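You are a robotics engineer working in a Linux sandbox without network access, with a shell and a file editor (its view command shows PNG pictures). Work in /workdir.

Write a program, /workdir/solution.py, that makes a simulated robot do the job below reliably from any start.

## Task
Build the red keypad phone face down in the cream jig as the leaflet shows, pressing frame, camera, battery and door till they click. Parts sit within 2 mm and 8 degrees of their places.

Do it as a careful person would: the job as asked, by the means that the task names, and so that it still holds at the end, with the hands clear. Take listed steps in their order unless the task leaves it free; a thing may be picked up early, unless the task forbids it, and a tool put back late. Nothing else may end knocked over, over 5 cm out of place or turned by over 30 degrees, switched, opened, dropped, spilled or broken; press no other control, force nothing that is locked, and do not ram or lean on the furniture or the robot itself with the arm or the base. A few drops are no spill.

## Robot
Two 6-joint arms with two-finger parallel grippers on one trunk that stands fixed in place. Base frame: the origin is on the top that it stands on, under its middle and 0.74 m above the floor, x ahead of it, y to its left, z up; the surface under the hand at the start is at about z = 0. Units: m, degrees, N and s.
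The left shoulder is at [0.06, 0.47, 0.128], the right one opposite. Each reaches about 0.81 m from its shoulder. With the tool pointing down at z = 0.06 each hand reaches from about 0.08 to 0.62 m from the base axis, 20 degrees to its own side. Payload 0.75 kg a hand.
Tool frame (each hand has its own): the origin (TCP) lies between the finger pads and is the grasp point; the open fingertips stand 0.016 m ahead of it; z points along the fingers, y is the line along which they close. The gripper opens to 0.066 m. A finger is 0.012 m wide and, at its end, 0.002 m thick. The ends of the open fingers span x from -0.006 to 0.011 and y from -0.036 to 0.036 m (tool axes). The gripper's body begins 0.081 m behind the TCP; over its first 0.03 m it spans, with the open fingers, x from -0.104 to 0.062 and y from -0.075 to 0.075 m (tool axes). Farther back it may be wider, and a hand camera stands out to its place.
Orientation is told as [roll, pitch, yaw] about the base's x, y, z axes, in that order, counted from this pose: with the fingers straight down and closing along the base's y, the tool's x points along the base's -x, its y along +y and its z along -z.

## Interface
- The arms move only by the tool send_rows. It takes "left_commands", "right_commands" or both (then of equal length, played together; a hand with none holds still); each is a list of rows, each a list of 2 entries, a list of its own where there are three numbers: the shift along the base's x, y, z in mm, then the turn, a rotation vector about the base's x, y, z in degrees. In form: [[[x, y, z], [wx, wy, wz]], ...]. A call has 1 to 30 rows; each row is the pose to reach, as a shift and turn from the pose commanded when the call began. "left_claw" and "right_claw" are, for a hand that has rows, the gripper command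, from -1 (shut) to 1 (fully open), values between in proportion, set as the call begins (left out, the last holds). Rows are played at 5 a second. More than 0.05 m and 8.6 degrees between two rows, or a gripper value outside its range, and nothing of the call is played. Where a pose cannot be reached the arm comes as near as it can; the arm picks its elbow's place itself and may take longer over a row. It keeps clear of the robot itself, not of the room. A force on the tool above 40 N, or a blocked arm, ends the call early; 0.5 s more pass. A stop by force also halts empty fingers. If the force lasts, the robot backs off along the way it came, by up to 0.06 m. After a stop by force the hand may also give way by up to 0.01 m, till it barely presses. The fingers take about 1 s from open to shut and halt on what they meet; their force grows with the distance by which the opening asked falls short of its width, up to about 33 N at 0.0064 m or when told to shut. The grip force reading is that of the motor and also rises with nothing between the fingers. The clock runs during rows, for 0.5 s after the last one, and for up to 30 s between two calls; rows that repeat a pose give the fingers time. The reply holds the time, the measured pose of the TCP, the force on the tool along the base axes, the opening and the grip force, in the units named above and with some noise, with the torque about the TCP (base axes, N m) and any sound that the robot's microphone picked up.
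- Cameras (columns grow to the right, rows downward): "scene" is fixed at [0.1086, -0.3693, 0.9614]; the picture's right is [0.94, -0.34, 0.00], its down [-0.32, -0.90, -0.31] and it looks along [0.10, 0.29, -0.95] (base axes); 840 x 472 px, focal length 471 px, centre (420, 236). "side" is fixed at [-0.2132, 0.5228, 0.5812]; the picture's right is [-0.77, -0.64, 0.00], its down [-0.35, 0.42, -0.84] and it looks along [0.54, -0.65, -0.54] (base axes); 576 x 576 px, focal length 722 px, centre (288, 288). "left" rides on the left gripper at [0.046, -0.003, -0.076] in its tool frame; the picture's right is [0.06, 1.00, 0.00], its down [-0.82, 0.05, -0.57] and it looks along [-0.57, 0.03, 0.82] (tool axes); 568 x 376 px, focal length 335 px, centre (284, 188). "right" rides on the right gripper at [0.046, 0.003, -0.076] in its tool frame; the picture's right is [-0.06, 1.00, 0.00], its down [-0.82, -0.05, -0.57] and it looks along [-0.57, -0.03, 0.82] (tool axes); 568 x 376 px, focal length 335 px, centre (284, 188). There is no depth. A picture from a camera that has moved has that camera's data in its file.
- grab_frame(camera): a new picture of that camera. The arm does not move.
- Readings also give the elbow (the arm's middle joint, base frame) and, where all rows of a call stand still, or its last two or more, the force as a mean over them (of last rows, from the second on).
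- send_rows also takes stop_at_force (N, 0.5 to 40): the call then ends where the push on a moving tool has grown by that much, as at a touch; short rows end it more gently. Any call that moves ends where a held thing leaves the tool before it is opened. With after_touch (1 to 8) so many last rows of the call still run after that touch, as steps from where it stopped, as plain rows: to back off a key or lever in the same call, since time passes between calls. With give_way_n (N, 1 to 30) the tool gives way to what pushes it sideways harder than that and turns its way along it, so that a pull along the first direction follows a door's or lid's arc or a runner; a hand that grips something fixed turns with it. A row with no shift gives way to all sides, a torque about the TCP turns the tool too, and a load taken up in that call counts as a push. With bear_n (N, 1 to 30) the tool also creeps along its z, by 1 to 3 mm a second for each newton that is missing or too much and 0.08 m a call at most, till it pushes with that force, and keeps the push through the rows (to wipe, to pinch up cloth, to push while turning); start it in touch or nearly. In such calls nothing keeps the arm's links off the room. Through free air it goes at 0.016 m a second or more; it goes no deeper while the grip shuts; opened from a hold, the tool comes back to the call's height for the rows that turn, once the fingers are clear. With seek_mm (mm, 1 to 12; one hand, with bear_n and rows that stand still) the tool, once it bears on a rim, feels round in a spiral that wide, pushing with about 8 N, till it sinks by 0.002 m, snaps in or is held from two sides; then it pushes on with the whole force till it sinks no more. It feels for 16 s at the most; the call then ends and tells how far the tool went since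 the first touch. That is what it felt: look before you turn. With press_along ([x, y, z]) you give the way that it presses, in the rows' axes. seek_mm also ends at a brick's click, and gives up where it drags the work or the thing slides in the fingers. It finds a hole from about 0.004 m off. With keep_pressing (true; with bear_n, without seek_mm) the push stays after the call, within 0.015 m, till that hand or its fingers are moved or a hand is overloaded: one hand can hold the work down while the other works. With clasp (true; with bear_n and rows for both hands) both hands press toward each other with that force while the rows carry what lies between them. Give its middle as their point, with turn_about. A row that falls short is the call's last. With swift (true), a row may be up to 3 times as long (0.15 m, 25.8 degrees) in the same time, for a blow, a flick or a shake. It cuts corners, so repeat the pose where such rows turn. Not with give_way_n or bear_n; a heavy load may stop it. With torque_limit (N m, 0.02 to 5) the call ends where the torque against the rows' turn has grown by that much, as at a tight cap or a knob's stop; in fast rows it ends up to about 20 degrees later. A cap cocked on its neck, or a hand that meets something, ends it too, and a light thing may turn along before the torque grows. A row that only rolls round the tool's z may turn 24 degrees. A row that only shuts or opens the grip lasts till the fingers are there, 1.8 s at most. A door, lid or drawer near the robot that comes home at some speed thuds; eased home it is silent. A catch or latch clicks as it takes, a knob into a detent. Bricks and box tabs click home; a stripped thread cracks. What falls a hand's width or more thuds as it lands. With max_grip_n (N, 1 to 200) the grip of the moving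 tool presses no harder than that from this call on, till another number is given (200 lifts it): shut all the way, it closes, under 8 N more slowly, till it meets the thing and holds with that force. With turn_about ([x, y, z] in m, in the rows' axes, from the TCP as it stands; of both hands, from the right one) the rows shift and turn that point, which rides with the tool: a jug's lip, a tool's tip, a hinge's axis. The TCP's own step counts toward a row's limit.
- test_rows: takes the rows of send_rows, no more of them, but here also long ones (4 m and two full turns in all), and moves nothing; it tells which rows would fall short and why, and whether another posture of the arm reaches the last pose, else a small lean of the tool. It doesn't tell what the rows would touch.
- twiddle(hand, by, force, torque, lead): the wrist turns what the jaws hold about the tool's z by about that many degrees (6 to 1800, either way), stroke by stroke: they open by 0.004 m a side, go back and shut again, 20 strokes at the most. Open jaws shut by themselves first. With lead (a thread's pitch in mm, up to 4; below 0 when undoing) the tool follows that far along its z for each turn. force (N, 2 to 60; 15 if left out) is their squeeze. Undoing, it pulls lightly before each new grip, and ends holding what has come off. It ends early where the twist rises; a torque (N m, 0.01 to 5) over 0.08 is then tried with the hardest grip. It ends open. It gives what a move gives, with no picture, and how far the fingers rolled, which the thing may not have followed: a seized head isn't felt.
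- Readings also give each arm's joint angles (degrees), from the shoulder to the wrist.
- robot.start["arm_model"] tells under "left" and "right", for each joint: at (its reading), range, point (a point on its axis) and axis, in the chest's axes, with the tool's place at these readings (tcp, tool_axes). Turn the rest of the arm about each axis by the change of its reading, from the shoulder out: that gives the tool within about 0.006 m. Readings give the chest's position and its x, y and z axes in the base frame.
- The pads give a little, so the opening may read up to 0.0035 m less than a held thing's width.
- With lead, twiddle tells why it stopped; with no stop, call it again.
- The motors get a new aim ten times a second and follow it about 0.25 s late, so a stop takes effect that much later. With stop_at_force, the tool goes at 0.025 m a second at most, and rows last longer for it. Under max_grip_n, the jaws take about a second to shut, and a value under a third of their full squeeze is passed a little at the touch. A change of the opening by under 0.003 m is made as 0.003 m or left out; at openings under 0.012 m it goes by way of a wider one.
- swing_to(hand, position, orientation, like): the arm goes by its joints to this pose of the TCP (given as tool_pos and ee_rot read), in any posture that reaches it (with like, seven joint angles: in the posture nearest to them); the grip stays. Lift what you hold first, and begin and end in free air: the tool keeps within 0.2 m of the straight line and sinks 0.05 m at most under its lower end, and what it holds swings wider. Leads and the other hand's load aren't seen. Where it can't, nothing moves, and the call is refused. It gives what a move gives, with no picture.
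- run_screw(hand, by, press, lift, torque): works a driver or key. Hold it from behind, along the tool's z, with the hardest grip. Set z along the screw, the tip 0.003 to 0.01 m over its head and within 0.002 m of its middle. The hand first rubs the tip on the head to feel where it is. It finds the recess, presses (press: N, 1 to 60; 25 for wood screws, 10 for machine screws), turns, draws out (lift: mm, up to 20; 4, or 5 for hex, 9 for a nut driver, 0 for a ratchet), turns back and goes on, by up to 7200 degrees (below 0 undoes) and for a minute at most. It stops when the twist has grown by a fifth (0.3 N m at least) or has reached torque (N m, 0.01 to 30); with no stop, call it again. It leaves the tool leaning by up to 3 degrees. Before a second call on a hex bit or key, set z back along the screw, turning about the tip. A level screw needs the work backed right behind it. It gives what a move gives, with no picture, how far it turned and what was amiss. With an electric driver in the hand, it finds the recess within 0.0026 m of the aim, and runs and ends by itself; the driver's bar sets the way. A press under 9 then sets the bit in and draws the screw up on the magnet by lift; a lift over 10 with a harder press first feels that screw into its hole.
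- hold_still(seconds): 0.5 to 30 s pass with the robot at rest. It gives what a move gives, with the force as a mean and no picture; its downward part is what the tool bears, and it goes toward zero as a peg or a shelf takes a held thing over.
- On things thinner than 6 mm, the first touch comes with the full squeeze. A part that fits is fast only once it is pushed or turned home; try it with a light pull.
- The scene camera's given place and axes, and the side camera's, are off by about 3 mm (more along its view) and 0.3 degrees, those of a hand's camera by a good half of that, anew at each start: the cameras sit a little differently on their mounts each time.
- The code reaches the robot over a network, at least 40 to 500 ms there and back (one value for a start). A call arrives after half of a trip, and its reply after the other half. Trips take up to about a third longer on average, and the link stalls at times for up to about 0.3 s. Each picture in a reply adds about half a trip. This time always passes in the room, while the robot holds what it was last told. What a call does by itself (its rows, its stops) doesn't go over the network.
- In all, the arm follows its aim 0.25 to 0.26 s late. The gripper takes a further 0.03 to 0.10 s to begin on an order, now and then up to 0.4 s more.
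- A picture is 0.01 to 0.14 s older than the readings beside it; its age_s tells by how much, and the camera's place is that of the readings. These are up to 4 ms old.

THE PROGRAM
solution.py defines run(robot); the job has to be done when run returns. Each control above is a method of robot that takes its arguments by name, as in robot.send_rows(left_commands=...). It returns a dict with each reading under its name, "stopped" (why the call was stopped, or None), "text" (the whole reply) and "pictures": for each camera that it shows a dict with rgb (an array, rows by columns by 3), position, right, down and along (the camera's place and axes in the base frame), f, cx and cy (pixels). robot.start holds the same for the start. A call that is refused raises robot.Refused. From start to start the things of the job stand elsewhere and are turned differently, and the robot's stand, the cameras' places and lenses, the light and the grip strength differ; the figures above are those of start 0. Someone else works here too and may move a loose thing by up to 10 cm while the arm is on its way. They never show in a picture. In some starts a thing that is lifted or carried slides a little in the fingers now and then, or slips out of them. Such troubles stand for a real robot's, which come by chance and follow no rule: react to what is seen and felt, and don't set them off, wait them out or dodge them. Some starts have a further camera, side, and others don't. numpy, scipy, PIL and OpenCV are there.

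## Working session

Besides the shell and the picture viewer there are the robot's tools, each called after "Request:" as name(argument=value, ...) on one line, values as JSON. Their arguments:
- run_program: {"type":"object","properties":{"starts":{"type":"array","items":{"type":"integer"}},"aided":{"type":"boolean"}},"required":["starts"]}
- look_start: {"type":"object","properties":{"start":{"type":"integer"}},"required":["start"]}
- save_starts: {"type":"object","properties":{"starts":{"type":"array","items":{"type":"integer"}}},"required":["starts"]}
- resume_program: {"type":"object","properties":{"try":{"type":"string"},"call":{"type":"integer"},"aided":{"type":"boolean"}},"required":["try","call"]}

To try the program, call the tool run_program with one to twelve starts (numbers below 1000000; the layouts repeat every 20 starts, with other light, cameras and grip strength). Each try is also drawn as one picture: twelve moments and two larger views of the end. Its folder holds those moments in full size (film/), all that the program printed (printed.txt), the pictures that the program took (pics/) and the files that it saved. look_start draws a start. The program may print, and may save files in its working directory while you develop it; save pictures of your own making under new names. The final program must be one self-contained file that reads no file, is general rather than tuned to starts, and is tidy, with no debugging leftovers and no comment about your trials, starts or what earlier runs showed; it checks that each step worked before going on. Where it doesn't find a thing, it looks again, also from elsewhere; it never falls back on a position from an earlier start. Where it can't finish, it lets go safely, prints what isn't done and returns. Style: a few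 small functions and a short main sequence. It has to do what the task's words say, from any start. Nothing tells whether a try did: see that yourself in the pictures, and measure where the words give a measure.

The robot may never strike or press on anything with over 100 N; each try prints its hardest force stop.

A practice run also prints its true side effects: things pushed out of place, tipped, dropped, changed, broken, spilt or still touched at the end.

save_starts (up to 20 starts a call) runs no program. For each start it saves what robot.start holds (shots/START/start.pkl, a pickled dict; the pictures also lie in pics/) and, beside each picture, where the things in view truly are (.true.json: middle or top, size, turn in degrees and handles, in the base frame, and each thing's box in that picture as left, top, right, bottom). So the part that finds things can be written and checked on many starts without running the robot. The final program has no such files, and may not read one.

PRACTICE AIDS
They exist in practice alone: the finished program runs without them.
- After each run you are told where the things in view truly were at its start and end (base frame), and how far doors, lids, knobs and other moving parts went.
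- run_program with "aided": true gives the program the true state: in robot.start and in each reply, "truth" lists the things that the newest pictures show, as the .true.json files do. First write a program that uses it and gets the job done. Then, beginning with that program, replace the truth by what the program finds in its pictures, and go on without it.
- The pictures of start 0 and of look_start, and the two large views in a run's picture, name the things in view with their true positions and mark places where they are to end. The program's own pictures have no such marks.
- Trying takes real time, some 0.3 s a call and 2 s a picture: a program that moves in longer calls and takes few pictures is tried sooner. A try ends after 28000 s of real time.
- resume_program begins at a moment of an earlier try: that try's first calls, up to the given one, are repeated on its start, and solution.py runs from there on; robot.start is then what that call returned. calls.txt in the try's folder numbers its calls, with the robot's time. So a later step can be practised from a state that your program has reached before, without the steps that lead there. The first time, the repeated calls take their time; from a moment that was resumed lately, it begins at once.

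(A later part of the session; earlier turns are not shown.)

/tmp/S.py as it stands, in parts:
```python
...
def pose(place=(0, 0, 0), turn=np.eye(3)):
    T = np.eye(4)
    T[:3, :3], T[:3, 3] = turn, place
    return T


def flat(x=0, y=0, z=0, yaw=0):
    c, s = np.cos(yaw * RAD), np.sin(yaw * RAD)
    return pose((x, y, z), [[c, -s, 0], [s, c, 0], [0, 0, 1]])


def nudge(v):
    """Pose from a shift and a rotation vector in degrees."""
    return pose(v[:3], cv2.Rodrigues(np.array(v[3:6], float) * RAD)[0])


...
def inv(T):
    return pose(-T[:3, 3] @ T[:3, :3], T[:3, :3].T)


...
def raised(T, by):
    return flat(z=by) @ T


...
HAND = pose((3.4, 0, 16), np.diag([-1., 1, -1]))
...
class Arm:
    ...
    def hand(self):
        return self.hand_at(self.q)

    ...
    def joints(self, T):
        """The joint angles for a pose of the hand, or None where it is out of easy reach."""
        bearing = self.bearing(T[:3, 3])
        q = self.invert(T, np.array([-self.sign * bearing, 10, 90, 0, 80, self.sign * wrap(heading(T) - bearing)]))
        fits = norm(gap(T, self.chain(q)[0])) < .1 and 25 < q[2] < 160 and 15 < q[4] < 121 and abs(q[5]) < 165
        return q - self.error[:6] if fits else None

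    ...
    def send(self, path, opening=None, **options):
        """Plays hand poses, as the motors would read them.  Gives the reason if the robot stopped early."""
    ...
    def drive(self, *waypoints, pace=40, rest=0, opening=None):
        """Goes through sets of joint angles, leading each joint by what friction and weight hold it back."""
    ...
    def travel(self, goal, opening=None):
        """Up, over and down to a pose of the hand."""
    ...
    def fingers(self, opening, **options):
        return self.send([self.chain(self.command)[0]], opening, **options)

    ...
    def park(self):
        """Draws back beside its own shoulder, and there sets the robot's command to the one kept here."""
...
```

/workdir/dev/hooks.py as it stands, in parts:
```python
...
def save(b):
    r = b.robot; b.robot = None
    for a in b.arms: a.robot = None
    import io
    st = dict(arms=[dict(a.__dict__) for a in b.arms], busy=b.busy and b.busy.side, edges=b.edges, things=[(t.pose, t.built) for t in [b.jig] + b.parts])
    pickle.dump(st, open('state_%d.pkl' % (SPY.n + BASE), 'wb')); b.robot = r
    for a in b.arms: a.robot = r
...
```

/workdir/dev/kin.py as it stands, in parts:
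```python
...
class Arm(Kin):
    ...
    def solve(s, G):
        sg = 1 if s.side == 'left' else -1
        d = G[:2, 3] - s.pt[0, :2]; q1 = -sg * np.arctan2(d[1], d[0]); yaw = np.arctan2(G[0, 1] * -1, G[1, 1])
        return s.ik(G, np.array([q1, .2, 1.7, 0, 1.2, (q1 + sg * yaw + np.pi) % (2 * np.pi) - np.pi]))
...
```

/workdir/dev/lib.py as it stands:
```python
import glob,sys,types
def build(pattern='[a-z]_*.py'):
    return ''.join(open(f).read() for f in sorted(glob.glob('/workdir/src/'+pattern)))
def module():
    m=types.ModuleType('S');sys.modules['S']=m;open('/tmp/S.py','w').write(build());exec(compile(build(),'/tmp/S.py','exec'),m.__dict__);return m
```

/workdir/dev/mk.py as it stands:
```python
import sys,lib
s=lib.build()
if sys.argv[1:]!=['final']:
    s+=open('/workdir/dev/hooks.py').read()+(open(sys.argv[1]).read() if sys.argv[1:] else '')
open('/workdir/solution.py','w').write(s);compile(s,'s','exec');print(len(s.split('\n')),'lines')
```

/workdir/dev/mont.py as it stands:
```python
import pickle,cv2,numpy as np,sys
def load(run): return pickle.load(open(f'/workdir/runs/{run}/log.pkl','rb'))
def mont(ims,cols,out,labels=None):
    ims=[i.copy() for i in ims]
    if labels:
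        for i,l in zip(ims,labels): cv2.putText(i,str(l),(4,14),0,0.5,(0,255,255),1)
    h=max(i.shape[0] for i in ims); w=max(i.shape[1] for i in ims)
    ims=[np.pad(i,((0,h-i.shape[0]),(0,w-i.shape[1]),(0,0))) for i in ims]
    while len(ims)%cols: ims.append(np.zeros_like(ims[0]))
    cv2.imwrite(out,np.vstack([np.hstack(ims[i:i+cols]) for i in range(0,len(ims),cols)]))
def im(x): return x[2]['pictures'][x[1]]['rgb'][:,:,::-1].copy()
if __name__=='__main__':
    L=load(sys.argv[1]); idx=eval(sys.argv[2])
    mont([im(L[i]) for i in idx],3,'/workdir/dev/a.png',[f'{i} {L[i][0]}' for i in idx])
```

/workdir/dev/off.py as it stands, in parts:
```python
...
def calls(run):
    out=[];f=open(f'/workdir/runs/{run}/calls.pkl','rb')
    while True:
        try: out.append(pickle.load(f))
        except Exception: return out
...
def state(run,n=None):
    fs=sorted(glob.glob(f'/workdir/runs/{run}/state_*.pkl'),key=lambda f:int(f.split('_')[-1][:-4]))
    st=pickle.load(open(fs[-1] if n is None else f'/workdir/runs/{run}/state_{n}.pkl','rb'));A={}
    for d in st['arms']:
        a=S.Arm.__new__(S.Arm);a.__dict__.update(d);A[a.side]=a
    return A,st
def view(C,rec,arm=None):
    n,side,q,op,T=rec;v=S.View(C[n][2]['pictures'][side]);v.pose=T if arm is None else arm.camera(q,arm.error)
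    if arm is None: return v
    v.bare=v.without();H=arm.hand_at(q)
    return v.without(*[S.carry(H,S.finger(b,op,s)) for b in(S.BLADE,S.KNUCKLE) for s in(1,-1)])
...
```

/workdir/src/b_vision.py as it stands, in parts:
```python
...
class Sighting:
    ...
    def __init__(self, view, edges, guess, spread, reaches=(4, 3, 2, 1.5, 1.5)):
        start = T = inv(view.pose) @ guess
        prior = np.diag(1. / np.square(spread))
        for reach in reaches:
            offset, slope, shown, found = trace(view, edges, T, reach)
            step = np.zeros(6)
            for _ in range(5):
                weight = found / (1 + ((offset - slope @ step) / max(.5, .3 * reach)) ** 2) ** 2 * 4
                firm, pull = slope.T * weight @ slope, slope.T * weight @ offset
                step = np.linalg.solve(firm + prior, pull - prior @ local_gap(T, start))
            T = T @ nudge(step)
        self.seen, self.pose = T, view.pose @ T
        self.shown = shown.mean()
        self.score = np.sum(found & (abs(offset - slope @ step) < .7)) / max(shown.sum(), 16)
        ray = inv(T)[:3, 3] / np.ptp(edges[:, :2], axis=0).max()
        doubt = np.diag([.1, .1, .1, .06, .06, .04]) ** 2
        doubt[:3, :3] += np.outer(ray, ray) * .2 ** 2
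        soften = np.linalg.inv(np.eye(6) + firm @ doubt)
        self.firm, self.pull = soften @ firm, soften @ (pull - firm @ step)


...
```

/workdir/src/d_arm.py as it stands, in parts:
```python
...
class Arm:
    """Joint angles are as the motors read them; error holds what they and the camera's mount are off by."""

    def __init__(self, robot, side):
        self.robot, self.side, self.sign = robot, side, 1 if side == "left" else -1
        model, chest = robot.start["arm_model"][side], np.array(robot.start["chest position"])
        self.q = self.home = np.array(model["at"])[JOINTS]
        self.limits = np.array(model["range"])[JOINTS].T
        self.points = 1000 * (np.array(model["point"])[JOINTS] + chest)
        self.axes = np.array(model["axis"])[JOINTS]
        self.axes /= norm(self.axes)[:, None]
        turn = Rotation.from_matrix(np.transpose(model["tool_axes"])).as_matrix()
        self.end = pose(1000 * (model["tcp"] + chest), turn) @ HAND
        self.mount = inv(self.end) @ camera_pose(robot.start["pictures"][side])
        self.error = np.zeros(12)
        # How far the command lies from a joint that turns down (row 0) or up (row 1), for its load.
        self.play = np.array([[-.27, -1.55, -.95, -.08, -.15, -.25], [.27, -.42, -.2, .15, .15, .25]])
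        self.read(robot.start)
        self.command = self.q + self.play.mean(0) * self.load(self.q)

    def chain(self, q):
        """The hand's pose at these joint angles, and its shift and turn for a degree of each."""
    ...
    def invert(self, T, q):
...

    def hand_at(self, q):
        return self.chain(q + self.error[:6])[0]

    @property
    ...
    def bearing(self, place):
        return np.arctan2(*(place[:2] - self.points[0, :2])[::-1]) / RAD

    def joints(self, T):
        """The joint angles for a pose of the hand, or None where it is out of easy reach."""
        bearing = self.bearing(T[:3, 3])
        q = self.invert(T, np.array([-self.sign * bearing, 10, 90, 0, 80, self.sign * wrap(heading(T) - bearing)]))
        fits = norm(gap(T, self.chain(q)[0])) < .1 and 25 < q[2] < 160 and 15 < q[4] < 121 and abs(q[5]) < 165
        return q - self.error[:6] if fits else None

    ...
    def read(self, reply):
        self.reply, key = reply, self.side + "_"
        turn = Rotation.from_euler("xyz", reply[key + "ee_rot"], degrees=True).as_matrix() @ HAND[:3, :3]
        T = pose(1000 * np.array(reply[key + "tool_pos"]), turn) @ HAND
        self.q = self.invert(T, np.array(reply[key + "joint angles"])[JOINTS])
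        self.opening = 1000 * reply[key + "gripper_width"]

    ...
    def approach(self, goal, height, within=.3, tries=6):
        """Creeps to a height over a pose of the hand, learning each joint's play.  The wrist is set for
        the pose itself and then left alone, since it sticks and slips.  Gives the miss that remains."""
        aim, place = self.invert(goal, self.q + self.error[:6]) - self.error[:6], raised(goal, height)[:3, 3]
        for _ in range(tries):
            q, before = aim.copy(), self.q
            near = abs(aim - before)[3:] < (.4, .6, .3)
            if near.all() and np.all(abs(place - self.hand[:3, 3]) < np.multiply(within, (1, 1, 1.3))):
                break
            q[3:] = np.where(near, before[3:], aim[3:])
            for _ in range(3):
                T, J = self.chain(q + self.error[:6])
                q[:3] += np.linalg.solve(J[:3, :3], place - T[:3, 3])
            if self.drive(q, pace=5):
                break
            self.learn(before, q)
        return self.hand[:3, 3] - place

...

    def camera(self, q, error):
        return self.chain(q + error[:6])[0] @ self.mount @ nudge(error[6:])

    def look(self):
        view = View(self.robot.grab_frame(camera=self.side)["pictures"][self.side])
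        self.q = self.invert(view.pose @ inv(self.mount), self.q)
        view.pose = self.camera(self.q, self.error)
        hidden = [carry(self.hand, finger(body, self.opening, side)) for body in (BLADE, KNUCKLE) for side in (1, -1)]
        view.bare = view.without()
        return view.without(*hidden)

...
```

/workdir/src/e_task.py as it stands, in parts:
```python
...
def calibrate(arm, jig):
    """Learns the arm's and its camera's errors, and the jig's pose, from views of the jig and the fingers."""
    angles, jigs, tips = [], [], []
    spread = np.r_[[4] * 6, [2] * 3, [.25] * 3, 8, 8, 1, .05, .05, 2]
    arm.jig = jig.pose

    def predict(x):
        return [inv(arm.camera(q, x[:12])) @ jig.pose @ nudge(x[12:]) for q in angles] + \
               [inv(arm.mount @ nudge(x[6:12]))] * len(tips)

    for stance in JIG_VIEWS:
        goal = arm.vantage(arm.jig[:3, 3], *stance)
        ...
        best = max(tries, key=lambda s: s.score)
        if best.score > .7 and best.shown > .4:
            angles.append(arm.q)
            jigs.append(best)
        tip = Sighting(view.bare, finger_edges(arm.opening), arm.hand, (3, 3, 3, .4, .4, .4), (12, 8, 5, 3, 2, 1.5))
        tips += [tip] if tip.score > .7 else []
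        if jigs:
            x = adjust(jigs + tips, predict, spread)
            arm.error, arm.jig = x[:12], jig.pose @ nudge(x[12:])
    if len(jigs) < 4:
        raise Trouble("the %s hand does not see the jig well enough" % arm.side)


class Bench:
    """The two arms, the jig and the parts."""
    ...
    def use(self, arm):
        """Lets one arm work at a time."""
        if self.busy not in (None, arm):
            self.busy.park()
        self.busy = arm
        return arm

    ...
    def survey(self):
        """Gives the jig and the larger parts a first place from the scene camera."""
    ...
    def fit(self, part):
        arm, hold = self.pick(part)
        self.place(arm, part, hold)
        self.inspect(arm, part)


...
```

```bash
cd /workdir/src; python - <<'E'
p='d_arm.py';s=open(p).read()
s=s.replace('''"""Joint angles are as the motors read them; error holds what they and the camera's mount are off by."""''','''"""Joint angles are as the motors read them.  error holds what the six joints, the camera's mount
    (shift and turn) and the lean of the arm's foot are off by."""''')
s=s.replace("np.zeros(12)","np.zeros(14)")
s=s.replace('''    def hand_at(self, q):
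        return self.chain(q + self.error[:6])[0]
''','''    def foot(self, error):
        return nudge((*self.points[0], *error[12:], 0)) @ pose(-self.points[0])

    def hand_at(self, q, error=None):
        error = self.error if error is None else error
        return self.foot(error) @ self.chain(q + error[:6])[0]

    def camera_at(self, q, error):
        return self.hand_at(q, error) @ self.mount @ nudge(error[6:12])
''')
s=s.replace('''        bearing = self.bearing(T[:3, 3])
''','''        bearing, T = self.bearing(T[:3, 3]), inv(self.foot(self.error)) @ T
''')
s=s.replace('''        aim, place = self.invert(goal, self.q + self.error[:6]) - self.error[:6], raised(goal, height)[:3, 3]
''','''        aim = self.invert(inv(self.foot(self.error)) @ goal, self.q + self.error[:6]) - self.error[:6]
        place = raised(goal, height)[:3, 3]
''')
s=s.replace('''                T, J = self.chain(q + self.error[:6])
                q[:3] += np.linalg.solve(J[:3, :3], place - T[:3, 3])
''','''                q[:3] += np.linalg.solve(self.chain(q)[1][:3, :3], place - self.hand_at(q)[:3, 3])
''')
s=s.replace('''    def camera(self, q, error):
        return self.chain(q + error[:6])[0] @ self.mount @ nudge(error[6:])

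''','')
s=s.replace("self.camera(self.q, self.error)","self.camera_at(self.q, self.error)")
open(p,'w').write(s)
p='e_task.py';s=open(p).read()
s=s.replace("[.25] * 3, 8, 8, 1, .05, .05, 2]","[.25] * 3, .5, .5, 8, 8, .3, .02, .02, 2]")
s=s.replace("arm.camera(q, x[:12])) @ jig.pose @ nudge(x[12:])","arm.camera_at(q, x[:14])) @ jig.pose @ nudge(x[14:])")
s=s.replace("arm.error, arm.jig = x[:12], jig.pose @ nudge(x[12:])","arm.error, arm.jig = x[:14], jig.pose @ nudge(x[14:])")
open(p,'w').write(s)
p='b_vision.py';s=open(p).read()
s=s.replace("np.diag([.1, .1, .1, .06, .06, .04])","np.diag([.13, .13, .13, .08, .08, .04])")
open(p,'w').write(s)
E
cd ../dev; sed -i 's/arm.camera(q,arm.error)/arm.camera_at(q,arm.error)/' off.py
cat > x2.py <<'E'
VERB = 1
def main(robot):
    global VERB
    b = Bench(robot); b.survey()
    for arm in b.arms[::-1]: calibrate(b.use(arm), b.jig)
    save(b); VERB = 2
    for p in b.parts[:3]: b.fit(p)
E
python mk.py x2.py
```

```text
823 lines
```

Request:
run_program(starts=[0], aided=true)

```text
start 0: the program ran to its end; ended at 218 s after 143 calls; force stops 0; side effects: none; picture: runs/011_start0/film.png
truly, at the start (base frame, m): front housing middle [0.211, 0.177, 0.02], turned -85.0 degrees; rubber keymat middle [0.286, 0.221, 0.018], turned -85.0 degrees; display module middle [0.292, 0.145, 0.018], turned -85.0 degrees; earpiece middle [0.202, -0.135, 0.018], turned -71.0 degrees; microphone middle [0.218, -0.182, 0.018], turned -71.0 degrees; keypad circuit board middle [0.368, 0.191, 0.017], turned -85.0 degrees; loudspeaker middle [0.272, -0.111, 0.018], turned -71.0 degrees; vibration motor middle [0.29, -0.163, 0.018], turned -71.0 degrees; sim card middle [0.306, -0.211, 0.016], turned -71.0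 degrees; middle frame middle [0.235, -0.363, 0.005], turned 177.0 degrees; camera module middle [0.234, -0.23, 0.019], turned -71.0 degrees; keypad battery middle [0.362, -0.133, 0.019], turned -71.0 degrees; battery door middle [0.39, 0.03, 0.004], turned 2.0 degrees; housing parts rest middle [0.291, 0.184, 0.008], turned -85.0 degrees; small parts rest middle [0.296, -0.156, 0.008], turned -71.0 degrees; keypad phone leaflet middle [0.609, -0.037, 0.133], turned -88.0 degrees
truly, at the end (base frame, m): front housing middle [0.26, 0.01, 0.016], turned -90.0 degrees; rubber keymat middle [0.261, 0.032, 0.016], turned -91.0 degrees; display module middle [0.26, -0.012, 0.015], turned -90.0 degrees; earpiece middle [0.202, -0.135, 0.018], turned -71.0 degrees; microphone middle [0.218, -0.182, 0.018], turned -71.0 degrees; keypad circuit board middle [0.368, 0.191, 0.017], turned -85.0 degrees; loudspeaker middle [0.272, -0.111, 0.018], turned -71.0 degrees; vibration motor middle [0.29, -0.163, 0.018], turned -71.0 degrees; sim card middle [0.306, -0.211, 0.016], turned -71.0 degrees; middle frame middle [0.235, -0.363, 0.005], turned 177.0 degrees; camera module middle [0.234, -0.23, 0.019], turned -71.0 degrees; keypad battery middle [0.362, -0.133, 0.019], turned -71.0 degrees; battery door middle [0.39, 0.03, 0.004], turned 2.0 degrees; housing parts rest middle [0.291, 0.184, 0.008], turned -85.0 degrees; small parts rest middle [0.296, -0.156, 0.008], turned -71.0 degrees; charge indicator middle [0.235, 0.365, 0.014], turned -90.0 degrees
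sight n308 score 1.00 shown 0.31 [ 0.27  0.21 -0.04  0.02 -0.   -0.01]
   approach 4.5: 6 calls, miss [ 0.54 -1.38  0.73] turn [-0.76 -0.42 -0.21]
   approach 0.3: 3 calls, miss [ 0.19 -0.41  0.93] turn [-0.04 -0.06 -0.24]
     sight n308 score 0.99 shown 0.61 [ 0.07  0.23 -0.06  0.01  0.04 -0.02]
     sight n452 score 0.98 shown 0.73 [ 0.44  0.18  0.88 -0.47 -0.16 -0.22]
FIT #82 t142 front housing [ 0.44  0.18 -0.22] true [260.  10.  12.  19. -90.]
     sight n108 score 0.96 shown 1.00 [-0.12  0.16 -0.29 -0.21  0.26 -0.45]
     sight n108 score 0.94 shown 1.00 [ 0.37  0.14 -0.6   0.06 -0.32  0.01]
 located #86 display left [290.29 144.83  15.55 -85.05] true [292. 145.  16.  19. -85.] hold [0. 0.]
   approach 6.0: 3 calls, miss [0.08 0.35 0.36] turn [-0.62 -0.54 -0.11]
   approach 0.0: 6 calls, miss [-0.29  0.15  0.02] turn [-0.02 -0.24 -0.21]
 picked #97 width 33.5 force 9.1 hold [ 0.41  0.   -1.16 -0.04 -0.06  0.52]
     sight n108 score 1.00 shown 0.81 [ 0.11  0.03  0.2  -0.17  0.48 -1.28]
     sight n760 score 0.87 shown 0.23 [ 0.28  0.16  0.06 -0.02  0.12  0.03]
   approach 4.5: 6 calls, miss [-0.3  -0.27 -0.5 ] turn [-0.53 -0.13 -0.09]
   approach 0.9: 3 calls, miss [ 0.23 -0.4   1.15] turn [-0.22  0.06 -0.1 ]
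     sight n760 score 0.81 shown 0.34 [-0.24  0.43  0.    0.04 -0.01  0.05]
     sight n108 score 0.88 shown 1.00 [ 0.02 -0.13  0.41 -0.06  0.83  0.26]
FIT #112 t179 display [ 0.02 -0.13  0.26] true [260. -12.  13.  16. -90.]
     sight n172 score 1.00 shown 1.00 [ 0.13  0.35 -0.29 -0.31  0.27 -0.53]
     sight n172 score 0.98 shown 1.00 [ 0.27  0.18 -0.3  -0.78 -0.37 -0.11]
 located #116 keymat left [283.43 220.65  15.56 -85.16] true [286. 221.  16.  19. -85.] hold [0. 0.]
   approach 6.0: 6 calls, miss [1.59 0.26 0.41] turn [-0.98 -0.85  0.51]
   approach 0.0: 4 calls, miss [-0.29  0.1   0.16] turn [0.   0.07 0.29]
 picked #128 width 35.5 force 7.0 hold [ 0.21  0.   -1.51 -0.22  0.28 -0.91]
     sight n172 score 0.83 shown 0.88 [-0.17  0.07  0.44 -1.15 -0.45  1.66]
     sight n784 score 0.80 shown 0.45 [ 0.46  0.16  0.06  0.06  0.11 -0.  ]
   approach 4.5: 6 calls, miss [-0.35  2.22 -1.36] turn [ 0.04 -0.08 -0.09]
   approach 0.9: 3 calls, miss [0.43 0.2  1.23] turn [ 0.22 -0.19 -0.4 ]
     sight n784 score 0.73 shown 0.60 [ 0.6  -0.03 -0.04  0.16  0.18  0.  ]
     sight n172 score 0.97 shown 1.00 [-0.57  1.23  1.67  1.71 -0.84 -0.85]
FIT #143 t218 keymat [-0.57  1.23 -0.86] true [261.  32.  13.  19. -91.]
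calls 143 sim 218.2 real 303 cpu 15
```

```bash
cd /workdir/dev; cat > o4.py <<'E'
from off import *
import sys
run=sys.argv[1];C=calls(run);A,st=state(run);side=sys.argv[2];a0,a1=int(sys.argv[3]),int(sys.argv[4]);arm=A[side]
# rebuild the commanded pose from swing_to and rows
cmd=None;prev=None
for n,(name,kw,r) in enumerate(C):
    if r is None or name=='grab_frame':
        if a0<=n<=a1: print(n,name)
        continue
    if name=='swing_to' and kw['hand']==side:
        cmd=S.pose(np.array(kw['position'])*1000,Rotation.from_euler('xyz',kw['orientation'],degrees=True).as_matrix()@S.HAND[:3,:3])
    elif name=='send_rows' and side+'_commands' in kw and cmd is not None:
        p,w=kw[side+'_commands'][-1];cmd=S.pose(cmd[:3,3]+p,Rotation.from_rotvec(w,degrees=True).as_matrix()@cmd[:3,:3])
    else: continue
    arm.read(r)
    if r['stopped']: cmd=arm.chain(arm.q)[0]@S.inv(S.HAND)
    qc=arm.invert(cmd@S.HAND,arm.q)
    if a0<=n<=a1 and prev is not None:
        f=lambda v:' '.join('%5.2f'%x if abs(x)<9.9 else '%5.0f'%x for x in v)
        print(n,'r%-2d'%len(kw.get(side+'_commands',[])),'dc',f(qc-prev[0]),'|dq',f(arm.q-prev[1]),'|lead',f(qc-arm.q),'| z %.1f'%arm.hand[2,3])
    prev=qc,arm.q.copy()
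E
python o4.py 011_start0 left 84 143; grep -v sight ../runs/011_start0/printed.txt | head -12
```

```text
84 grab_frame
85 r14 dc -2.81  3.40 -6.18 -0.28  2.76   -76 |dq -2.76  3.54 -6.36 -0.49  2.98   -76 |lead -0.25 -0.41 -0.01  0.18 -0.09 -0.33 | z 38.8
86 grab_frame
87 r6  dc  0.96  1.11  1.87 -0.00 -3.73  0.00 |dq  0.46  1.27  1.67 -0.04 -3.39 -0.06 |lead  0.25 -0.57  0.19  0.22 -0.42 -0.28 | z 22.3
88 r2  dc -0.84 -1.15  0.28 -0.00 -0.00  0.00 |dq -0.30 -0.08  0.71  0.15 -0.29 -0.06 |lead -0.29 -1.64 -0.24  0.07 -0.13 -0.21 | z 19.8
89 r2  dc  0.56 -0.31 -0.61  0.00 -0.00 -0.00 |dq -0.03 -0.41 -0.14  0.04 -0.04 -0.06 |lead  0.31 -1.54 -0.71  0.03 -0.09 -0.16 | z 23.2
90 r4  dc  0.04  2.12 -0.35  0.00  0.00 -0.00 |dq  0.08  0.80 -0.14  0.02 -0.17 -0.13 |lead  0.27 -0.22 -0.92  0.01  0.07 -0.03 | z 18.3
91 r1  dc -0.61  0.27 -0.10 -0.00 -0.00  0.00 |dq  0.02  0.36 -0.09 -0.21 -0.02  0.03 |lead -0.36 -0.31 -0.94  0.21  0.09 -0.06 | z 16.2
92 r4  dc  0.65 -1.33  0.00 -0.00 -0.00 -0.00 |dq  0.04 -0.15 -0.10  0.10 -0.05  0.09 |lead  0.26 -1.48 -0.84  0.11  0.14 -0.15 | z 17.6
93 r4  dc -0.67  1.21  0.73  0.00  0.00  0.00 |dq -0.06  0.22 -0.02  0.10  0.21 -0.23 |lead -0.35 -0.49 -0.09  0.01 -0.06  0.08 | z 16.2
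94 r2  dc -0.04 -1.08  0.00 -0.00 -0.00  0.00 |dq -0.05 -0.01  0.04 -0.10 -0.09  0.00 |lead -0.34 -1.57 -0.13  0.11  0.02  0.07 | z 16.1
95 r1  dc  0.66 -0.13  0.07  0.00  0.00 -0.00 |dq  0.09 -0.19  0.12 -0.04 -0.06  0.32 |lead  0.22 -1.51 -0.19  0.15  0.08 -0.24 | z 16.9
96 r1  dc -0.00  0.00 -0.00  0.00  0.00 -0.00 |dq -0.00  0.04 -0.02  0.14  0.16 -0.38 |lead  0.22 -1.54 -0.16  0.00 -0.08  0.14 | z 16.7
97 r2  dc -0.00 -1.15 -1.63 -0.00  2.26 -0.00 |dq  0.05 -1.17 -0.70 -0.10  1.91  0.12 |lead  0.17 -1.53 -1.08  0.11  0.27  0.02 | z 28.0
98 r9  dc    13    24   -37  0.11    15  8.02 |dq    13    23   -38  0.27    15  7.98 |lead  0.12 -0.54 -0.00 -0.05 -0.31  0.07 | z 27.5
99 grab_frame
100 r2  dc -0.63 -0.09  1.68  0.00 -2.37  1.31 |dq -0.08 -0.02  1.55 -0.18 -2.42  1.09 |lead -0.43 -0.61  0.13  0.13 -0.26  0.28 | z 19.9
101 r1  dc -0.05  0.10  0.23 -0.00 -0.00 -0.86 |dq -0.06  0.05  0.60  0.00 -0.43 -0.04 |lead -0.41 -0.55 -0.25  0.13  0.17 -0.54 | z 16.4
102 r4  dc  0.00 -1.58  0.00 -0.00 -0.00  0.00 |dq -0.06 -0.04  0.08  0.11  0.21 -0.21 |lead -0.35 -2.09 -0.32  0.02 -0.05 -0.33 | z 16.4
103 r2  dc  0.60 -0.02 -1.02  0.00 -0.00 -0.00 |dq -0.00 -0.18 -0.20 -0.05  0.01 -0.19 |lead  0.25 -1.93 -1.15  0.07 -0.06 -0.15 | z 19.0
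104 r4  dc  0.05  1.56 -0.07  0.00  0.00 -0.00 |dq  0.04 -0.03 -0.07 -0.00 -0.12 -0.06 |lead  0.26 -0.34 -1.15  0.08  0.06 -0.09 | z 19.7
105 r2  dc  0.01  0.15  1.00 -0.00  0.00  0.00 |dq  0.05  0.19  0.13  0.00 -0.09  0.06 |lead  0.22 -0.38 -0.28  0.07  0.15 -0.15 | z 17.3
106 r2  dc -0.68  0.41 -0.99 -0.00 -0.00  0.00 |dq  0.00  0.35 -0.26 -0.03  0.45 -0.01 |lead -0.46 -0.32 -1.00  0.10 -0.30 -0.13 | z 15.5
107 r1  dc -0.03  0.28 -0.26  0.00  0.00 -0.00 |dq -0.03  0.07 -0.12 -0.01 -0.17 -0.02 |lead -0.46 -0.11 -1.14  0.11 -0.13 -0.11 | z 15.5
108 r2  dc -0.00  0.13  0.88  0.00  0.00 -0.00 |dq -0.04  0.06 -0.10  0.10  0.08 -0.07 |lead -0.42 -0.05 -0.16  0.01 -0.21 -0.04 | z 15.4
109 r1  dc  0.00 -0.00  0.00 -0.00 -0.00  0.00 |dq -0.32  0.01 -0.03 -0.10 -0.25  0.02 |lead -0.10 -0.06 -0.13  0.11  0.04 -0.06 | z 15.4
110 r8  dc -0.00 -3.24 -2.93  0.00  3.39 -0.00 |dq -0.02 -1.02 -2.70  0.11  3.85 -0.14 |lead -0.08 -2.28 -0.36  0.01 -0.42  0.08 | z 38.4
111 r1  dc -0.00  0.00 -0.00  0.00  0.00 -0.00 |dq -0.00 -0.21 -0.03 -0.06 -0.33  0.03 |lead -0.07 -2.07 -0.32  0.07 -0.09  0.05 | z 40.5
112 grab_frame
113 r15 dc   -16   -35    59  0.21   -21    61 |dq   -16   -37    59  0.25   -21    61 |lead -0.39 -0.18  0.13  0.03 -0.66  0.11 | z 34.7
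114 grab_frame
115 r14 dc -2.85  3.62 -5.85 -0.30  2.23   -76 |dq -3.04  3.74 -5.42 -0.25  1.25   -76 |lead -0.20 -0.30 -0.30 -0.02  0.32 -0.28 | z 36.7
116 grab_frame
117 r5  dc  0.71  1.30  1.99 -0.00 -4.22  0.00 |dq  0.02  1.46  1.44  0.10 -3.42 -0.20 |lead  0.50 -0.46  0.26 -0.12 -0.48 -0.08 | z 22.0
118 r2  dc  0.21 -1.04  0.16  0.00 -0.00  1.07 |dq  0.44 -0.26  0.57 -0.13 -0.34  0.63 |lead  0.27 -1.24 -0.15  0.01 -0.13  0.36 | z 21.1
119 r4  dc -0.89 -0.17 -0.99 -0.00  0.00  0.00 |dq -0.16 -0.27 -0.20 -0.17 -0.14  0.45 |lead -0.46 -1.14 -0.94  0.18  0.01 -0.09 | z 23.6
120 r4  dc  0.82  0.71  0.91 -0.00 -0.00 -1.15 |dq  0.27 -0.00  0.27 -0.23 -0.22 -0.68 |lead  0.08 -0.42 -0.30  0.41  0.22 -0.55 | z 22.5
121 r2  dc -0.86 -0.78  0.00  0.22 -0.00 -0.00 |dq -0.65 -0.00  0.10  0.61  0.28 -0.73 |lead -0.13 -1.20 -0.40  0.03 -0.05  0.18 | z 22.0
122 r2  dc  0.49  0.85 -0.83  0.00  0.00  1.15 |dq  0.09 -0.02 -0.26 -0.10 -0.24  0.96 |lead  0.27 -0.33 -0.97  0.13  0.19  0.36 | z 23.3
123 r2  dc  0.23  1.25 -0.19 -0.00  0.00  0.00 |dq  0.25  1.40 -0.38  0.01  0.21  0.44 |lead  0.25 -0.48 -0.77  0.12 -0.02 -0.08 | z 16.7
124 r1  dc -0.40 -0.78  0.50 -0.00 -0.00 -1.15 |dq  0.02 -0.01 -0.04 -0.27 -0.01 -0.32 |lead -0.17 -1.24 -0.22  0.38 -0.01 -0.90 | z 17.0
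125 r1  dc  0.51 -0.04  0.08  0.00 -0.00 -0.00 |dq -0.02 -0.01  0.03  0.38 -0.07 -0.74 |lead  0.36 -1.27 -0.17  0.01  0.06 -0.16 | z 16.9
126 r1  dc -0.61 -0.06  0.09  0.00  0.00  1.15 |dq -0.02  0.00 -0.03 -0.08  0.27  0.62 |lead -0.24 -1.32 -0.05  0.08 -0.21  0.37 | z 17.0
127 r1  dc  0.00 -0.00  0.00 -0.00 -0.00  0.00 |dq -0.09 -0.18  0.24 -0.07 -0.46  0.58 |lead -0.15 -1.15 -0.29  0.16  0.25 -0.21 | z 17.1
128 r2  dc -0.00 -1.60 -1.38  0.00  2.21 -0.00 |dq -0.01 -1.31 -0.94  0.13  2.52 -0.28 |lead -0.14 -1.43 -0.73  0.03 -0.06  0.08 | z 28.7
129 r10 dc    18    25   -37 -0.39    13    13 |dq    18    24   -38 -0.37    13    13 |lead  0.25 -0.40 -0.20  0.00 -0.17  0.08 | z 27.6
130 grab_frame
131 r2  dc  0.62  0.41  0.92 -1.47 -1.76 -1.58 |dq  0.57  0.34  1.18 -1.46 -2.08 -1.24 |lead  0.30 -0.33 -0.46 -0.00  0.15 -0.26 | z 19.2
132 r2  dc -0.56  0.24 -0.63 -0.00 -0.00  0.00 |dq  0.01  0.38 -0.03 -0.01  0.09 -0.09 |lead -0.27 -0.47 -1.05  0.01  0.05 -0.17 | z 16.1
133 r4  dc -0.02 -1.54 -0.22  0.00 -0.00  1.15 |dq -0.02 -0.21 -0.34 -0.05  0.02  0.70 |lead -0.28 -1.80 -0.93  0.06  0.03  0.27 | z 19.6
134 r6  dc  0.59  1.45  0.58 -0.00  0.00 -1.15 |dq  0.08 -0.01  0.20 -0.08 -0.49 -0.45 |lead  0.23 -0.34 -0.55  0.15  0.52 -0.42 | z 18.7
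135 r2  dc -0.54  0.21 -0.59 -0.00  0.30  0.00 |dq  0.00  0.29  0.06  0.04  0.22 -0.23 |lead -0.31 -0.42 -1.20  0.11  0.61 -0.19 | z 16.0
136 r4  dc -0.05 -1.65  0.72  0.00 -0.00  1.15 |dq -0.15 -0.07 -0.02  0.09  0.61  0.27 |lead -0.21 -2.01 -0.45  0.02  0.00  0.69 | z 16.7
137 r4  dc  0.51  2.17 -1.30 -0.00  0.00 -0.00 |dq -0.02  0.56 -0.78 -0.10 -0.01  0.52 |lead  0.32 -0.39 -0.98  0.12  0.01  0.17 | z 15.7
138 r2  dc  0.13  0.03  0.75 -0.00  0.00 -1.15 |dq  0.01  0.06 -0.03 -0.04  0.02 -0.47 |lead  0.44 -0.43 -0.20  0.16 -0.00 -0.50 | z 15.3
139 r4  dc  0.13 -1.62  0.24 -0.00 -0.00  0.00 |dq  0.10 -0.07  0.06 -0.04  0.31 -0.21 |lead  0.48 -1.98 -0.02  0.20 -0.31 -0.30 | z 15.7
140 r1  dc  0.00  0.00 -0.00  0.00  0.00 -0.00 |dq  0.18 -0.10 -0.04  0.11 -0.28 -0.14 |lead  0.29 -1.88  0.02  0.09 -0.04 -0.16 | z 16.6
141 r5  dc  0.00 -1.73 -2.71  0.10  3.53 -0.49 |dq  0.11 -1.61 -2.03  0.02  3.83  0.00 |lead  0.19 -2.00 -0.66  0.17 -0.33 -0.65 | z 40.1
142 r1  dc -0.00  0.00 -0.00  0.00  0.00 -0.00 |dq  0.00 -0.33 -0.11  0.05 -0.51 -0.58 |lead  0.18 -1.67 -0.56  0.13  0.17 -0.08 | z 43.4
143 grab_frame
cal right [-2.51  0.52 -0.11  6.7   0.71 -5.2  -0.05 -0.75  0.39  0.07 -0.17  0.11  0.19 -0.68] [261.06  14.22  11.24  -0.    -0.01 -90.17] t 53.0
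cal left [-1.23 -0.27 -0.08  2.86  1.18  2.94 -1.73 -0.29  2.55 -0.11  0.03  0.15  0.21  0.23] [258.32   9.41  11.16  -0.     0.01 -89.99] t 97.9
 located #57 front housing left [214.4  184.28  16.11 -76.24] true [216. 185.  16.  23. -76.] hold [0. 0.]
   approach 6.0: 2 calls, miss [-0.47 -0.33 -0.5 ] turn [-0.72 -0.36 -0.28]
   approach 0.0: 6 calls, miss [ 0.28 -0.81  0.26] turn [-0.34 -0.11  0.13]
 picked #67 width 47.2 force 11.8 hold [-0.63  0.   -0.69  0.06  0.13 -0.42]
   approach 4.5: 6 calls, miss [ 0.54 -1.38  0.73] turn [-0.76 -0.42 -0.21]
   approach 0.3: 3 calls, miss [ 0.19 -0.41  0.93] turn [-0.04 -0.06 -0.24]
FIT #82 t142 front housing [ 0.44  0.18 -0.22] true [260.  10.  12.  19. -90.]
 located #86 display left [290.29 144.83  15.55 -85.05] true [292. 145.  16.  19. -85.] hold [0. 0.]
   approach 6.0: 3 calls, miss [0.08 0.35 0.36] turn [-0.62 -0.54 -0.11]
   approach 0.0: 6 calls, miss [-0.29  0.15  0.02] turn [-0.02 -0.24 -0.21]
```

```bash
cd /workdir/dev; cat > x3.py <<'E'
def main(robot):
    b = Bench(robot); a = b.arms[0]; b.arms[1].park(); a.park()
    f=lambda v:' '.join('%5.2f'%x for x in v)
    def watch(tag, n=4):
        q0, h0, t0 = a.q.copy(), a.hand[:3,3], a.reply['t']; print(tag, 'lead', f(a.command - a.q))
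        for _ in range(n):
            a.read(robot.hold_still(seconds=.5)); print('      +%.1f' % (a.reply['t'] - t0), 'lead', f(a.command - a.q), ' d', f(a.hand[:3,3] - h0))
    def raw(d, n):
        c = a.command.copy(); a.send([a.chain(c + np.array(d) * (k + 1) / n)[0] for k in range(n)])
    a.travel(flat(260, 0, 90, -90)); watch('travel', 5)
    a.drive(a.joints(flat(260, 0, 80, -90)), pace=5); watch('down10 p5')
    a.drive(a.joints(flat(260, 0, 70, -90)), pace=1.5); watch('down10 p1.5')
    for j, d in ((1, .15), (1, .15), (2, .3), (2, .15), (0, .6), (0, .1), (4, .4), (4, .4), (5, 1), (3, .6)):
        raw(np.eye(6)[j] * d, 1); watch('joint %d %+.2f' % (j, d), 3)
    a.fingers(20); watch('claw', 3)
E
python mk.py x3.py
```

```text
831 lines
```

Request:
run_program(starts=[0])

```text
start 0: the program ran to its end; ended at 71 s after 64 calls; force stops 0; side effects: none; picture: runs/012_start0/film.png
truly, at the start (base frame, m): front housing middle [0.211, 0.177, 0.02], turned -85.0 degrees; rubber keymat middle [0.286, 0.221, 0.018], turned -85.0 degrees; display module middle [0.292, 0.145, 0.018], turned -85.0 degrees; earpiece middle [0.202, -0.135, 0.018], turned -71.0 degrees; microphone middle [0.218, -0.182, 0.018], turned -71.0 degrees; keypad circuit board middle [0.368, 0.191, 0.017], turned -85.0 degrees; loudspeaker middle [0.272, -0.111, 0.018], turned -71.0 degrees; vibration motor middle [0.29, -0.163, 0.018], turned -71.0 degrees; sim card middle [0.306, -0.211, 0.016], turned -71.0 degrees; middle frame middle [0.235, -0.363, 0.005], turned 177.0 degrees; camera module middle [0.234, -0.23, 0.019], turned -71.0 degrees; keypad battery middle [0.362, -0.133, 0.019], turned -71.0 degrees; battery door middle [0.39, 0.03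, 0.004], turned 2.0 degrees; housing parts rest middle [0.291, 0.184, 0.008], turned -85.0 degrees; small parts rest middle [0.296, -0.156, 0.008], turned -71.0 degrees; keypad phone leaflet middle [0.609, -0.037, 0.133], turned -88.0 degrees
truly, at the end (base frame, m): front housing middle [0.211, 0.177, 0.02], turned -85.0 degrees; rubber keymat middle [0.286, 0.221, 0.018], turned -85.0 degrees; display module middle [0.292, 0.145, 0.018], turned -85.0 degrees; earpiece middle [0.202, -0.135, 0.018], turned -71.0 degrees; microphone middle [0.218, -0.182, 0.018], turned -71.0 degrees; keypad circuit board middle [0.368, 0.191, 0.017], turned -85.0 degrees; loudspeaker middle [0.272, -0.111, 0.018], turned -71.0 degrees; vibration motor middle [0.29, -0.163, 0.018], turned -71.0 degrees; sim card middle [0.306, -0.211, 0.016], turned -71.0 degrees; middle frame middle [0.235, -0.363, 0.005], turned 177.0 degrees; camera module middle [0.234, -0.23, 0.019], turned -71.0 degrees; keypad battery middle [0.362, -0.133, 0.019], turned -71.0 degrees; battery door middle [0.39, 0.03, 0.004], turned 2.0 degrees; small parts rest middle [0.296, -0.156, 0.008], turned -71.0 degrees; housing parts rest middle [0.291, 0.184, 0.008], turned -85.0 degrees; keypad phone leaflet middle [0.609, -0.037, 0.133], turned -88.0 degrees
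0.23 -0.69
joint 2 +0.30 lead -0.18 -0.58 -0.01  0.08 -0.04  0.26
      +1.1 lead -0.18 -0.54 -0.12  0.08  0.02  0.16  d -0.11  0.20 -0.20
      +2.1 lead -0.15 -0.63  0.00  0.03 -0.13  0.19  d -0.13  0.33 -0.39
      +3.2 lead -0.14 -0.61 -0.11  0.03 -0.05  0.20  d -0.13  0.53 -0.69
joint 2 +0.15 lead -0.14 -0.57 -0.52  0.07  0.38  0.20
      +1.1 lead -0.15 -0.63 -0.45  0.10  0.29  0.18  d  0.00  0.13 -0.19
      +2.1 lead -0.14 -0.60 -0.55  0.11  0.35  0.19  d  0.00  0.33 -0.39
      +3.2 lead -0.11 -0.61 -0.56  0.01  0.33  0.24  d -0.13  0.43 -0.49
joint 0 +0.60 lead  0.32 -0.61 -0.61  0.03  0.06 -0.04
      +1.1 lead  0.30 -0.61 -0.61  0.03  0.07 -0.07  d -0.20 -0.10 -0.10
      +2.1 lead  0.27 -0.68 -0.52  0.07 -0.05 -0.10  d -0.30 -0.07 -0.19
      +3.2 lead  0.27 -0.68 -0.53  0.07 -0.04 -0.10  d -0.30 -0.07 -0.29
joint 0 +0.10 lead  0.36 -0.75 -0.46  0.05  0.28 -0.10
      +1.0 lead  0.28 -0.69 -0.59  0.05  0.35 -0.08  d -0.79 -0.00 -0.10
      +2.1 lead  0.27 -0.69 -0.63  0.05  0.39 -0.09  d -0.89 -0.00 -0.30
      +3.1 lead  0.27 -0.67 -0.69  0.05  0.43 -0.10  d -0.99  0.10 -0.40
joint 4 +0.40 lead  0.25 -0.75 -0.53  0.06  0.21 -0.02
      +1.0 lead  0.24 -0.75 -0.54  0.06  0.22 -0.03  d -0.10 -0.00  0.00
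      +2.1 lead  0.22 -0.74 -0.57  0.05  0.24 -0.04  d -0.20 -0.00 -0.10
      +3.1 lead  0.22 -0.77 -0.54  0.05  0.24 -0.05  d -0.20 -0.10 -0.20
joint 4 +0.40 lead  0.21 -0.75 -0.62  0.02  0.25 -0.05
      +1.0 lead  0.20 -0.74 -0.64  0.02  0.26 -0.06  d -0.10  0.00 -0.00
      +2.1 lead  0.20 -0.77 -0.61  0.02  0.26 -0.07  d -0.10 -0.10 -0.10
      +3.1 lead  0.18 -0.83 -0.50  0.06  0.12 -0.10  d -0.20 -0.07 -0.09
joint 5 +1.00 lead  0.20 -0.82 -0.51 -0.11 -0.04  0.35
      +1.0 lead  0.16 -0.82 -0.53 -0.02  0.01  0.20  d  0.02 -0.10 -0.00
      +2.1 lead  0.15 -0.84 -0.50 -0.02  0.01  0.19  d  0.02 -0.20 -0.10
      +3.1 lead  0.15 -0.84 -0.50 -0.02  0.01  0.19  d  0.02 -0.20 -0.10
joint 3 +0.60 lead  0.19 -0.73 -0.69  0.16  0.03  0.20
      +1.1 lead  0.15 -0.81 -0.56  0.12  0.07  0.17  d -0.20 -0.83 -0.01
      +2.1 lead  0.14 -0.83 -0.54  0.12  0.07  0.17  d -0.20 -0.93 -0.11
      +3.2 lead  0.18 -0.86 -0.49  0.03  0.01  0.22  d -0.23 -0.93 -0.11
claw lead  0.14 -0.84 -0.55  0.12  0.09  0.17
      +1.1 lead  0.14 -0.86 -0.51  0.12  0.07  0.16  d -0.00 -0.10 -0.00
      +2.1 lead  0.13 -0.85 -0.53  0.12  0.08  0.15  d -0.10 -0.10 -0.00
      +3.2 lead  0.13 -0.85 -0.54  0.12  0.09  0.15  d -0.10 -0.10 -0.10
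calls 64 sim 71.4 real 75 cpu 1
```

```bash
cd /workdir; head -42 runs/012_start0/printed.txt
```

```text
travel lead  0.28 -0.53 -0.76  0.02 -0.27 -0.12
      +1.0 lead  0.28 -0.55 -0.71  0.02 -0.30 -0.12  d -0.00 -0.10  0.10
      +2.1 lead  0.29 -0.52 -0.76 -0.02 -0.19 -0.11  d -0.00 -0.33  0.09
      +3.1 lead  0.28 -0.54 -0.71 -0.02 -0.22 -0.12  d -0.00 -0.43  0.19
      +4.2 lead  0.27 -0.55 -0.69 -0.02 -0.23 -0.13  d -0.10 -0.53  0.19
      +5.2 lead  0.25 -0.57 -0.68 -0.02 -0.22 -0.05  d -0.19 -0.63  0.09
down10 p5 lead -0.25 -0.39 -0.39  0.03  0.16  0.35
      +1.0 lead -0.26 -0.45 -0.34  0.07  0.08  0.33  d -0.00  0.13 -0.29
      +2.1 lead -0.26 -0.44 -0.40  0.07  0.13  0.34  d  0.00  0.23 -0.49
      +3.2 lead -0.26 -0.44 -0.41  0.07  0.15  0.34  d  0.00  0.23 -0.59
      +4.2 lead -0.27 -0.50 -0.35  0.11  0.05  0.32  d  0.00  0.36 -0.79
down10 p1.5 lead -0.24 -0.58 -0.16  0.08 -0.50  0.29
      +1.0 lead -0.23 -0.58 -0.20  0.08 -0.46  0.31  d  0.10  0.10 -0.20
      +2.1 lead -0.23 -0.58 -0.21  0.08 -0.44  0.31  d  0.10  0.10 -0.30
      +3.1 lead -0.22 -0.57 -0.27  0.08 -0.39  0.31  d  0.10  0.20 -0.50
      +4.2 lead -0.24 -0.72 -0.05  0.12 -0.56  0.28  d  0.20 -0.07 -0.69
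joint 1 +0.15 lead -0.19 -0.55 -0.12  0.04 -0.32  0.35
      +1.1 lead -0.18 -0.54 -0.18  0.04 -0.27  0.36  d  0.00  0.10 -0.20
      +2.1 lead -0.18 -0.53 -0.24  0.04 -0.23  0.36  d -0.00  0.20 -0.40
      +3.2 lead -0.20 -0.60 -0.15  0.08 -0.33  0.33  d -0.10  0.23 -0.59
joint 1 +0.15 lead -0.18 -0.52 -0.22  0.04 -0.10  0.26
      +1.1 lead -0.18 -0.51 -0.28  0.04 -0.05  0.26  d  0.00  0.10 -0.20
      +2.1 lead -0.18 -0.50 -0.34  0.04 -0.01  0.26  d  0.00  0.20 -0.40
      +3.2 lead -0.18 -0.59 -0.23  0.08 -0.11  0.25  d  0.10  0.23 -0.69
joint 2 +0.30 lead -0.18 -0.58 -0.01  0.08 -0.04  0.26
      +1.1 lead -0.18 -0.54 -0.12  0.08  0.02  0.16  d -0.11  0.20 -0.20
      +2.1 lead -0.15 -0.63  0.00  0.03 -0.13  0.19  d -0.13  0.33 -0.39
      +3.2 lead -0.14 -0.61 -0.11  0.03 -0.05  0.20  d -0.13  0.53 -0.69
joint 2 +0.15 lead -0.14 -0.57 -0.52  0.07  0.38  0.20
      +1.1 lead -0.15 -0.63 -0.45  0.10  0.29  0.18  d  0.00  0.13 -0.19
      +2.1 lead -0.14 -0.60 -0.55  0.11  0.35  0.19  d  0.00  0.33 -0.39
      +3.2 lead -0.11 -0.61 -0.56  0.01  0.33  0.24  d -0.13  0.43 -0.49
joint 0 +0.60 lead  0.32 -0.61 -0.61  0.03  0.06 -0.04
      +1.1 lead  0.30 -0.61 -0.61  0.03  0.07 -0.07  d -0.20 -0.10 -0.10
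      +2.1 lead  0.27 -0.68 -0.52  0.07 -0.05 -0.10  d -0.30 -0.07 -0.19
      +3.2 lead  0.27 -0.68 -0.53  0.07 -0.04 -0.10  d -0.30 -0.07 -0.29
joint 0 +0.10 lead  0.36 -0.75 -0.46  0.05  0.28 -0.10
      +1.0 lead  0.28 -0.69 -0.59  0.05  0.35 -0.08  d -0.79 -0.00 -0.10
      +2.1 lead  0.27 -0.69 -0.63  0.05  0.39 -0.09  d -0.89 -0.00 -0.30
      +3.1 lead  0.27 -0.67 -0.69  0.05  0.43 -0.10  d -0.99  0.10 -0.40
joint 4 +0.40 lead  0.25 -0.75 -0.53  0.06  0.21 -0.02
      +1.0 lead  0.24 -0.75 -0.54  0.06  0.22 -0.03  d -0.10 -0.00  0.00
```

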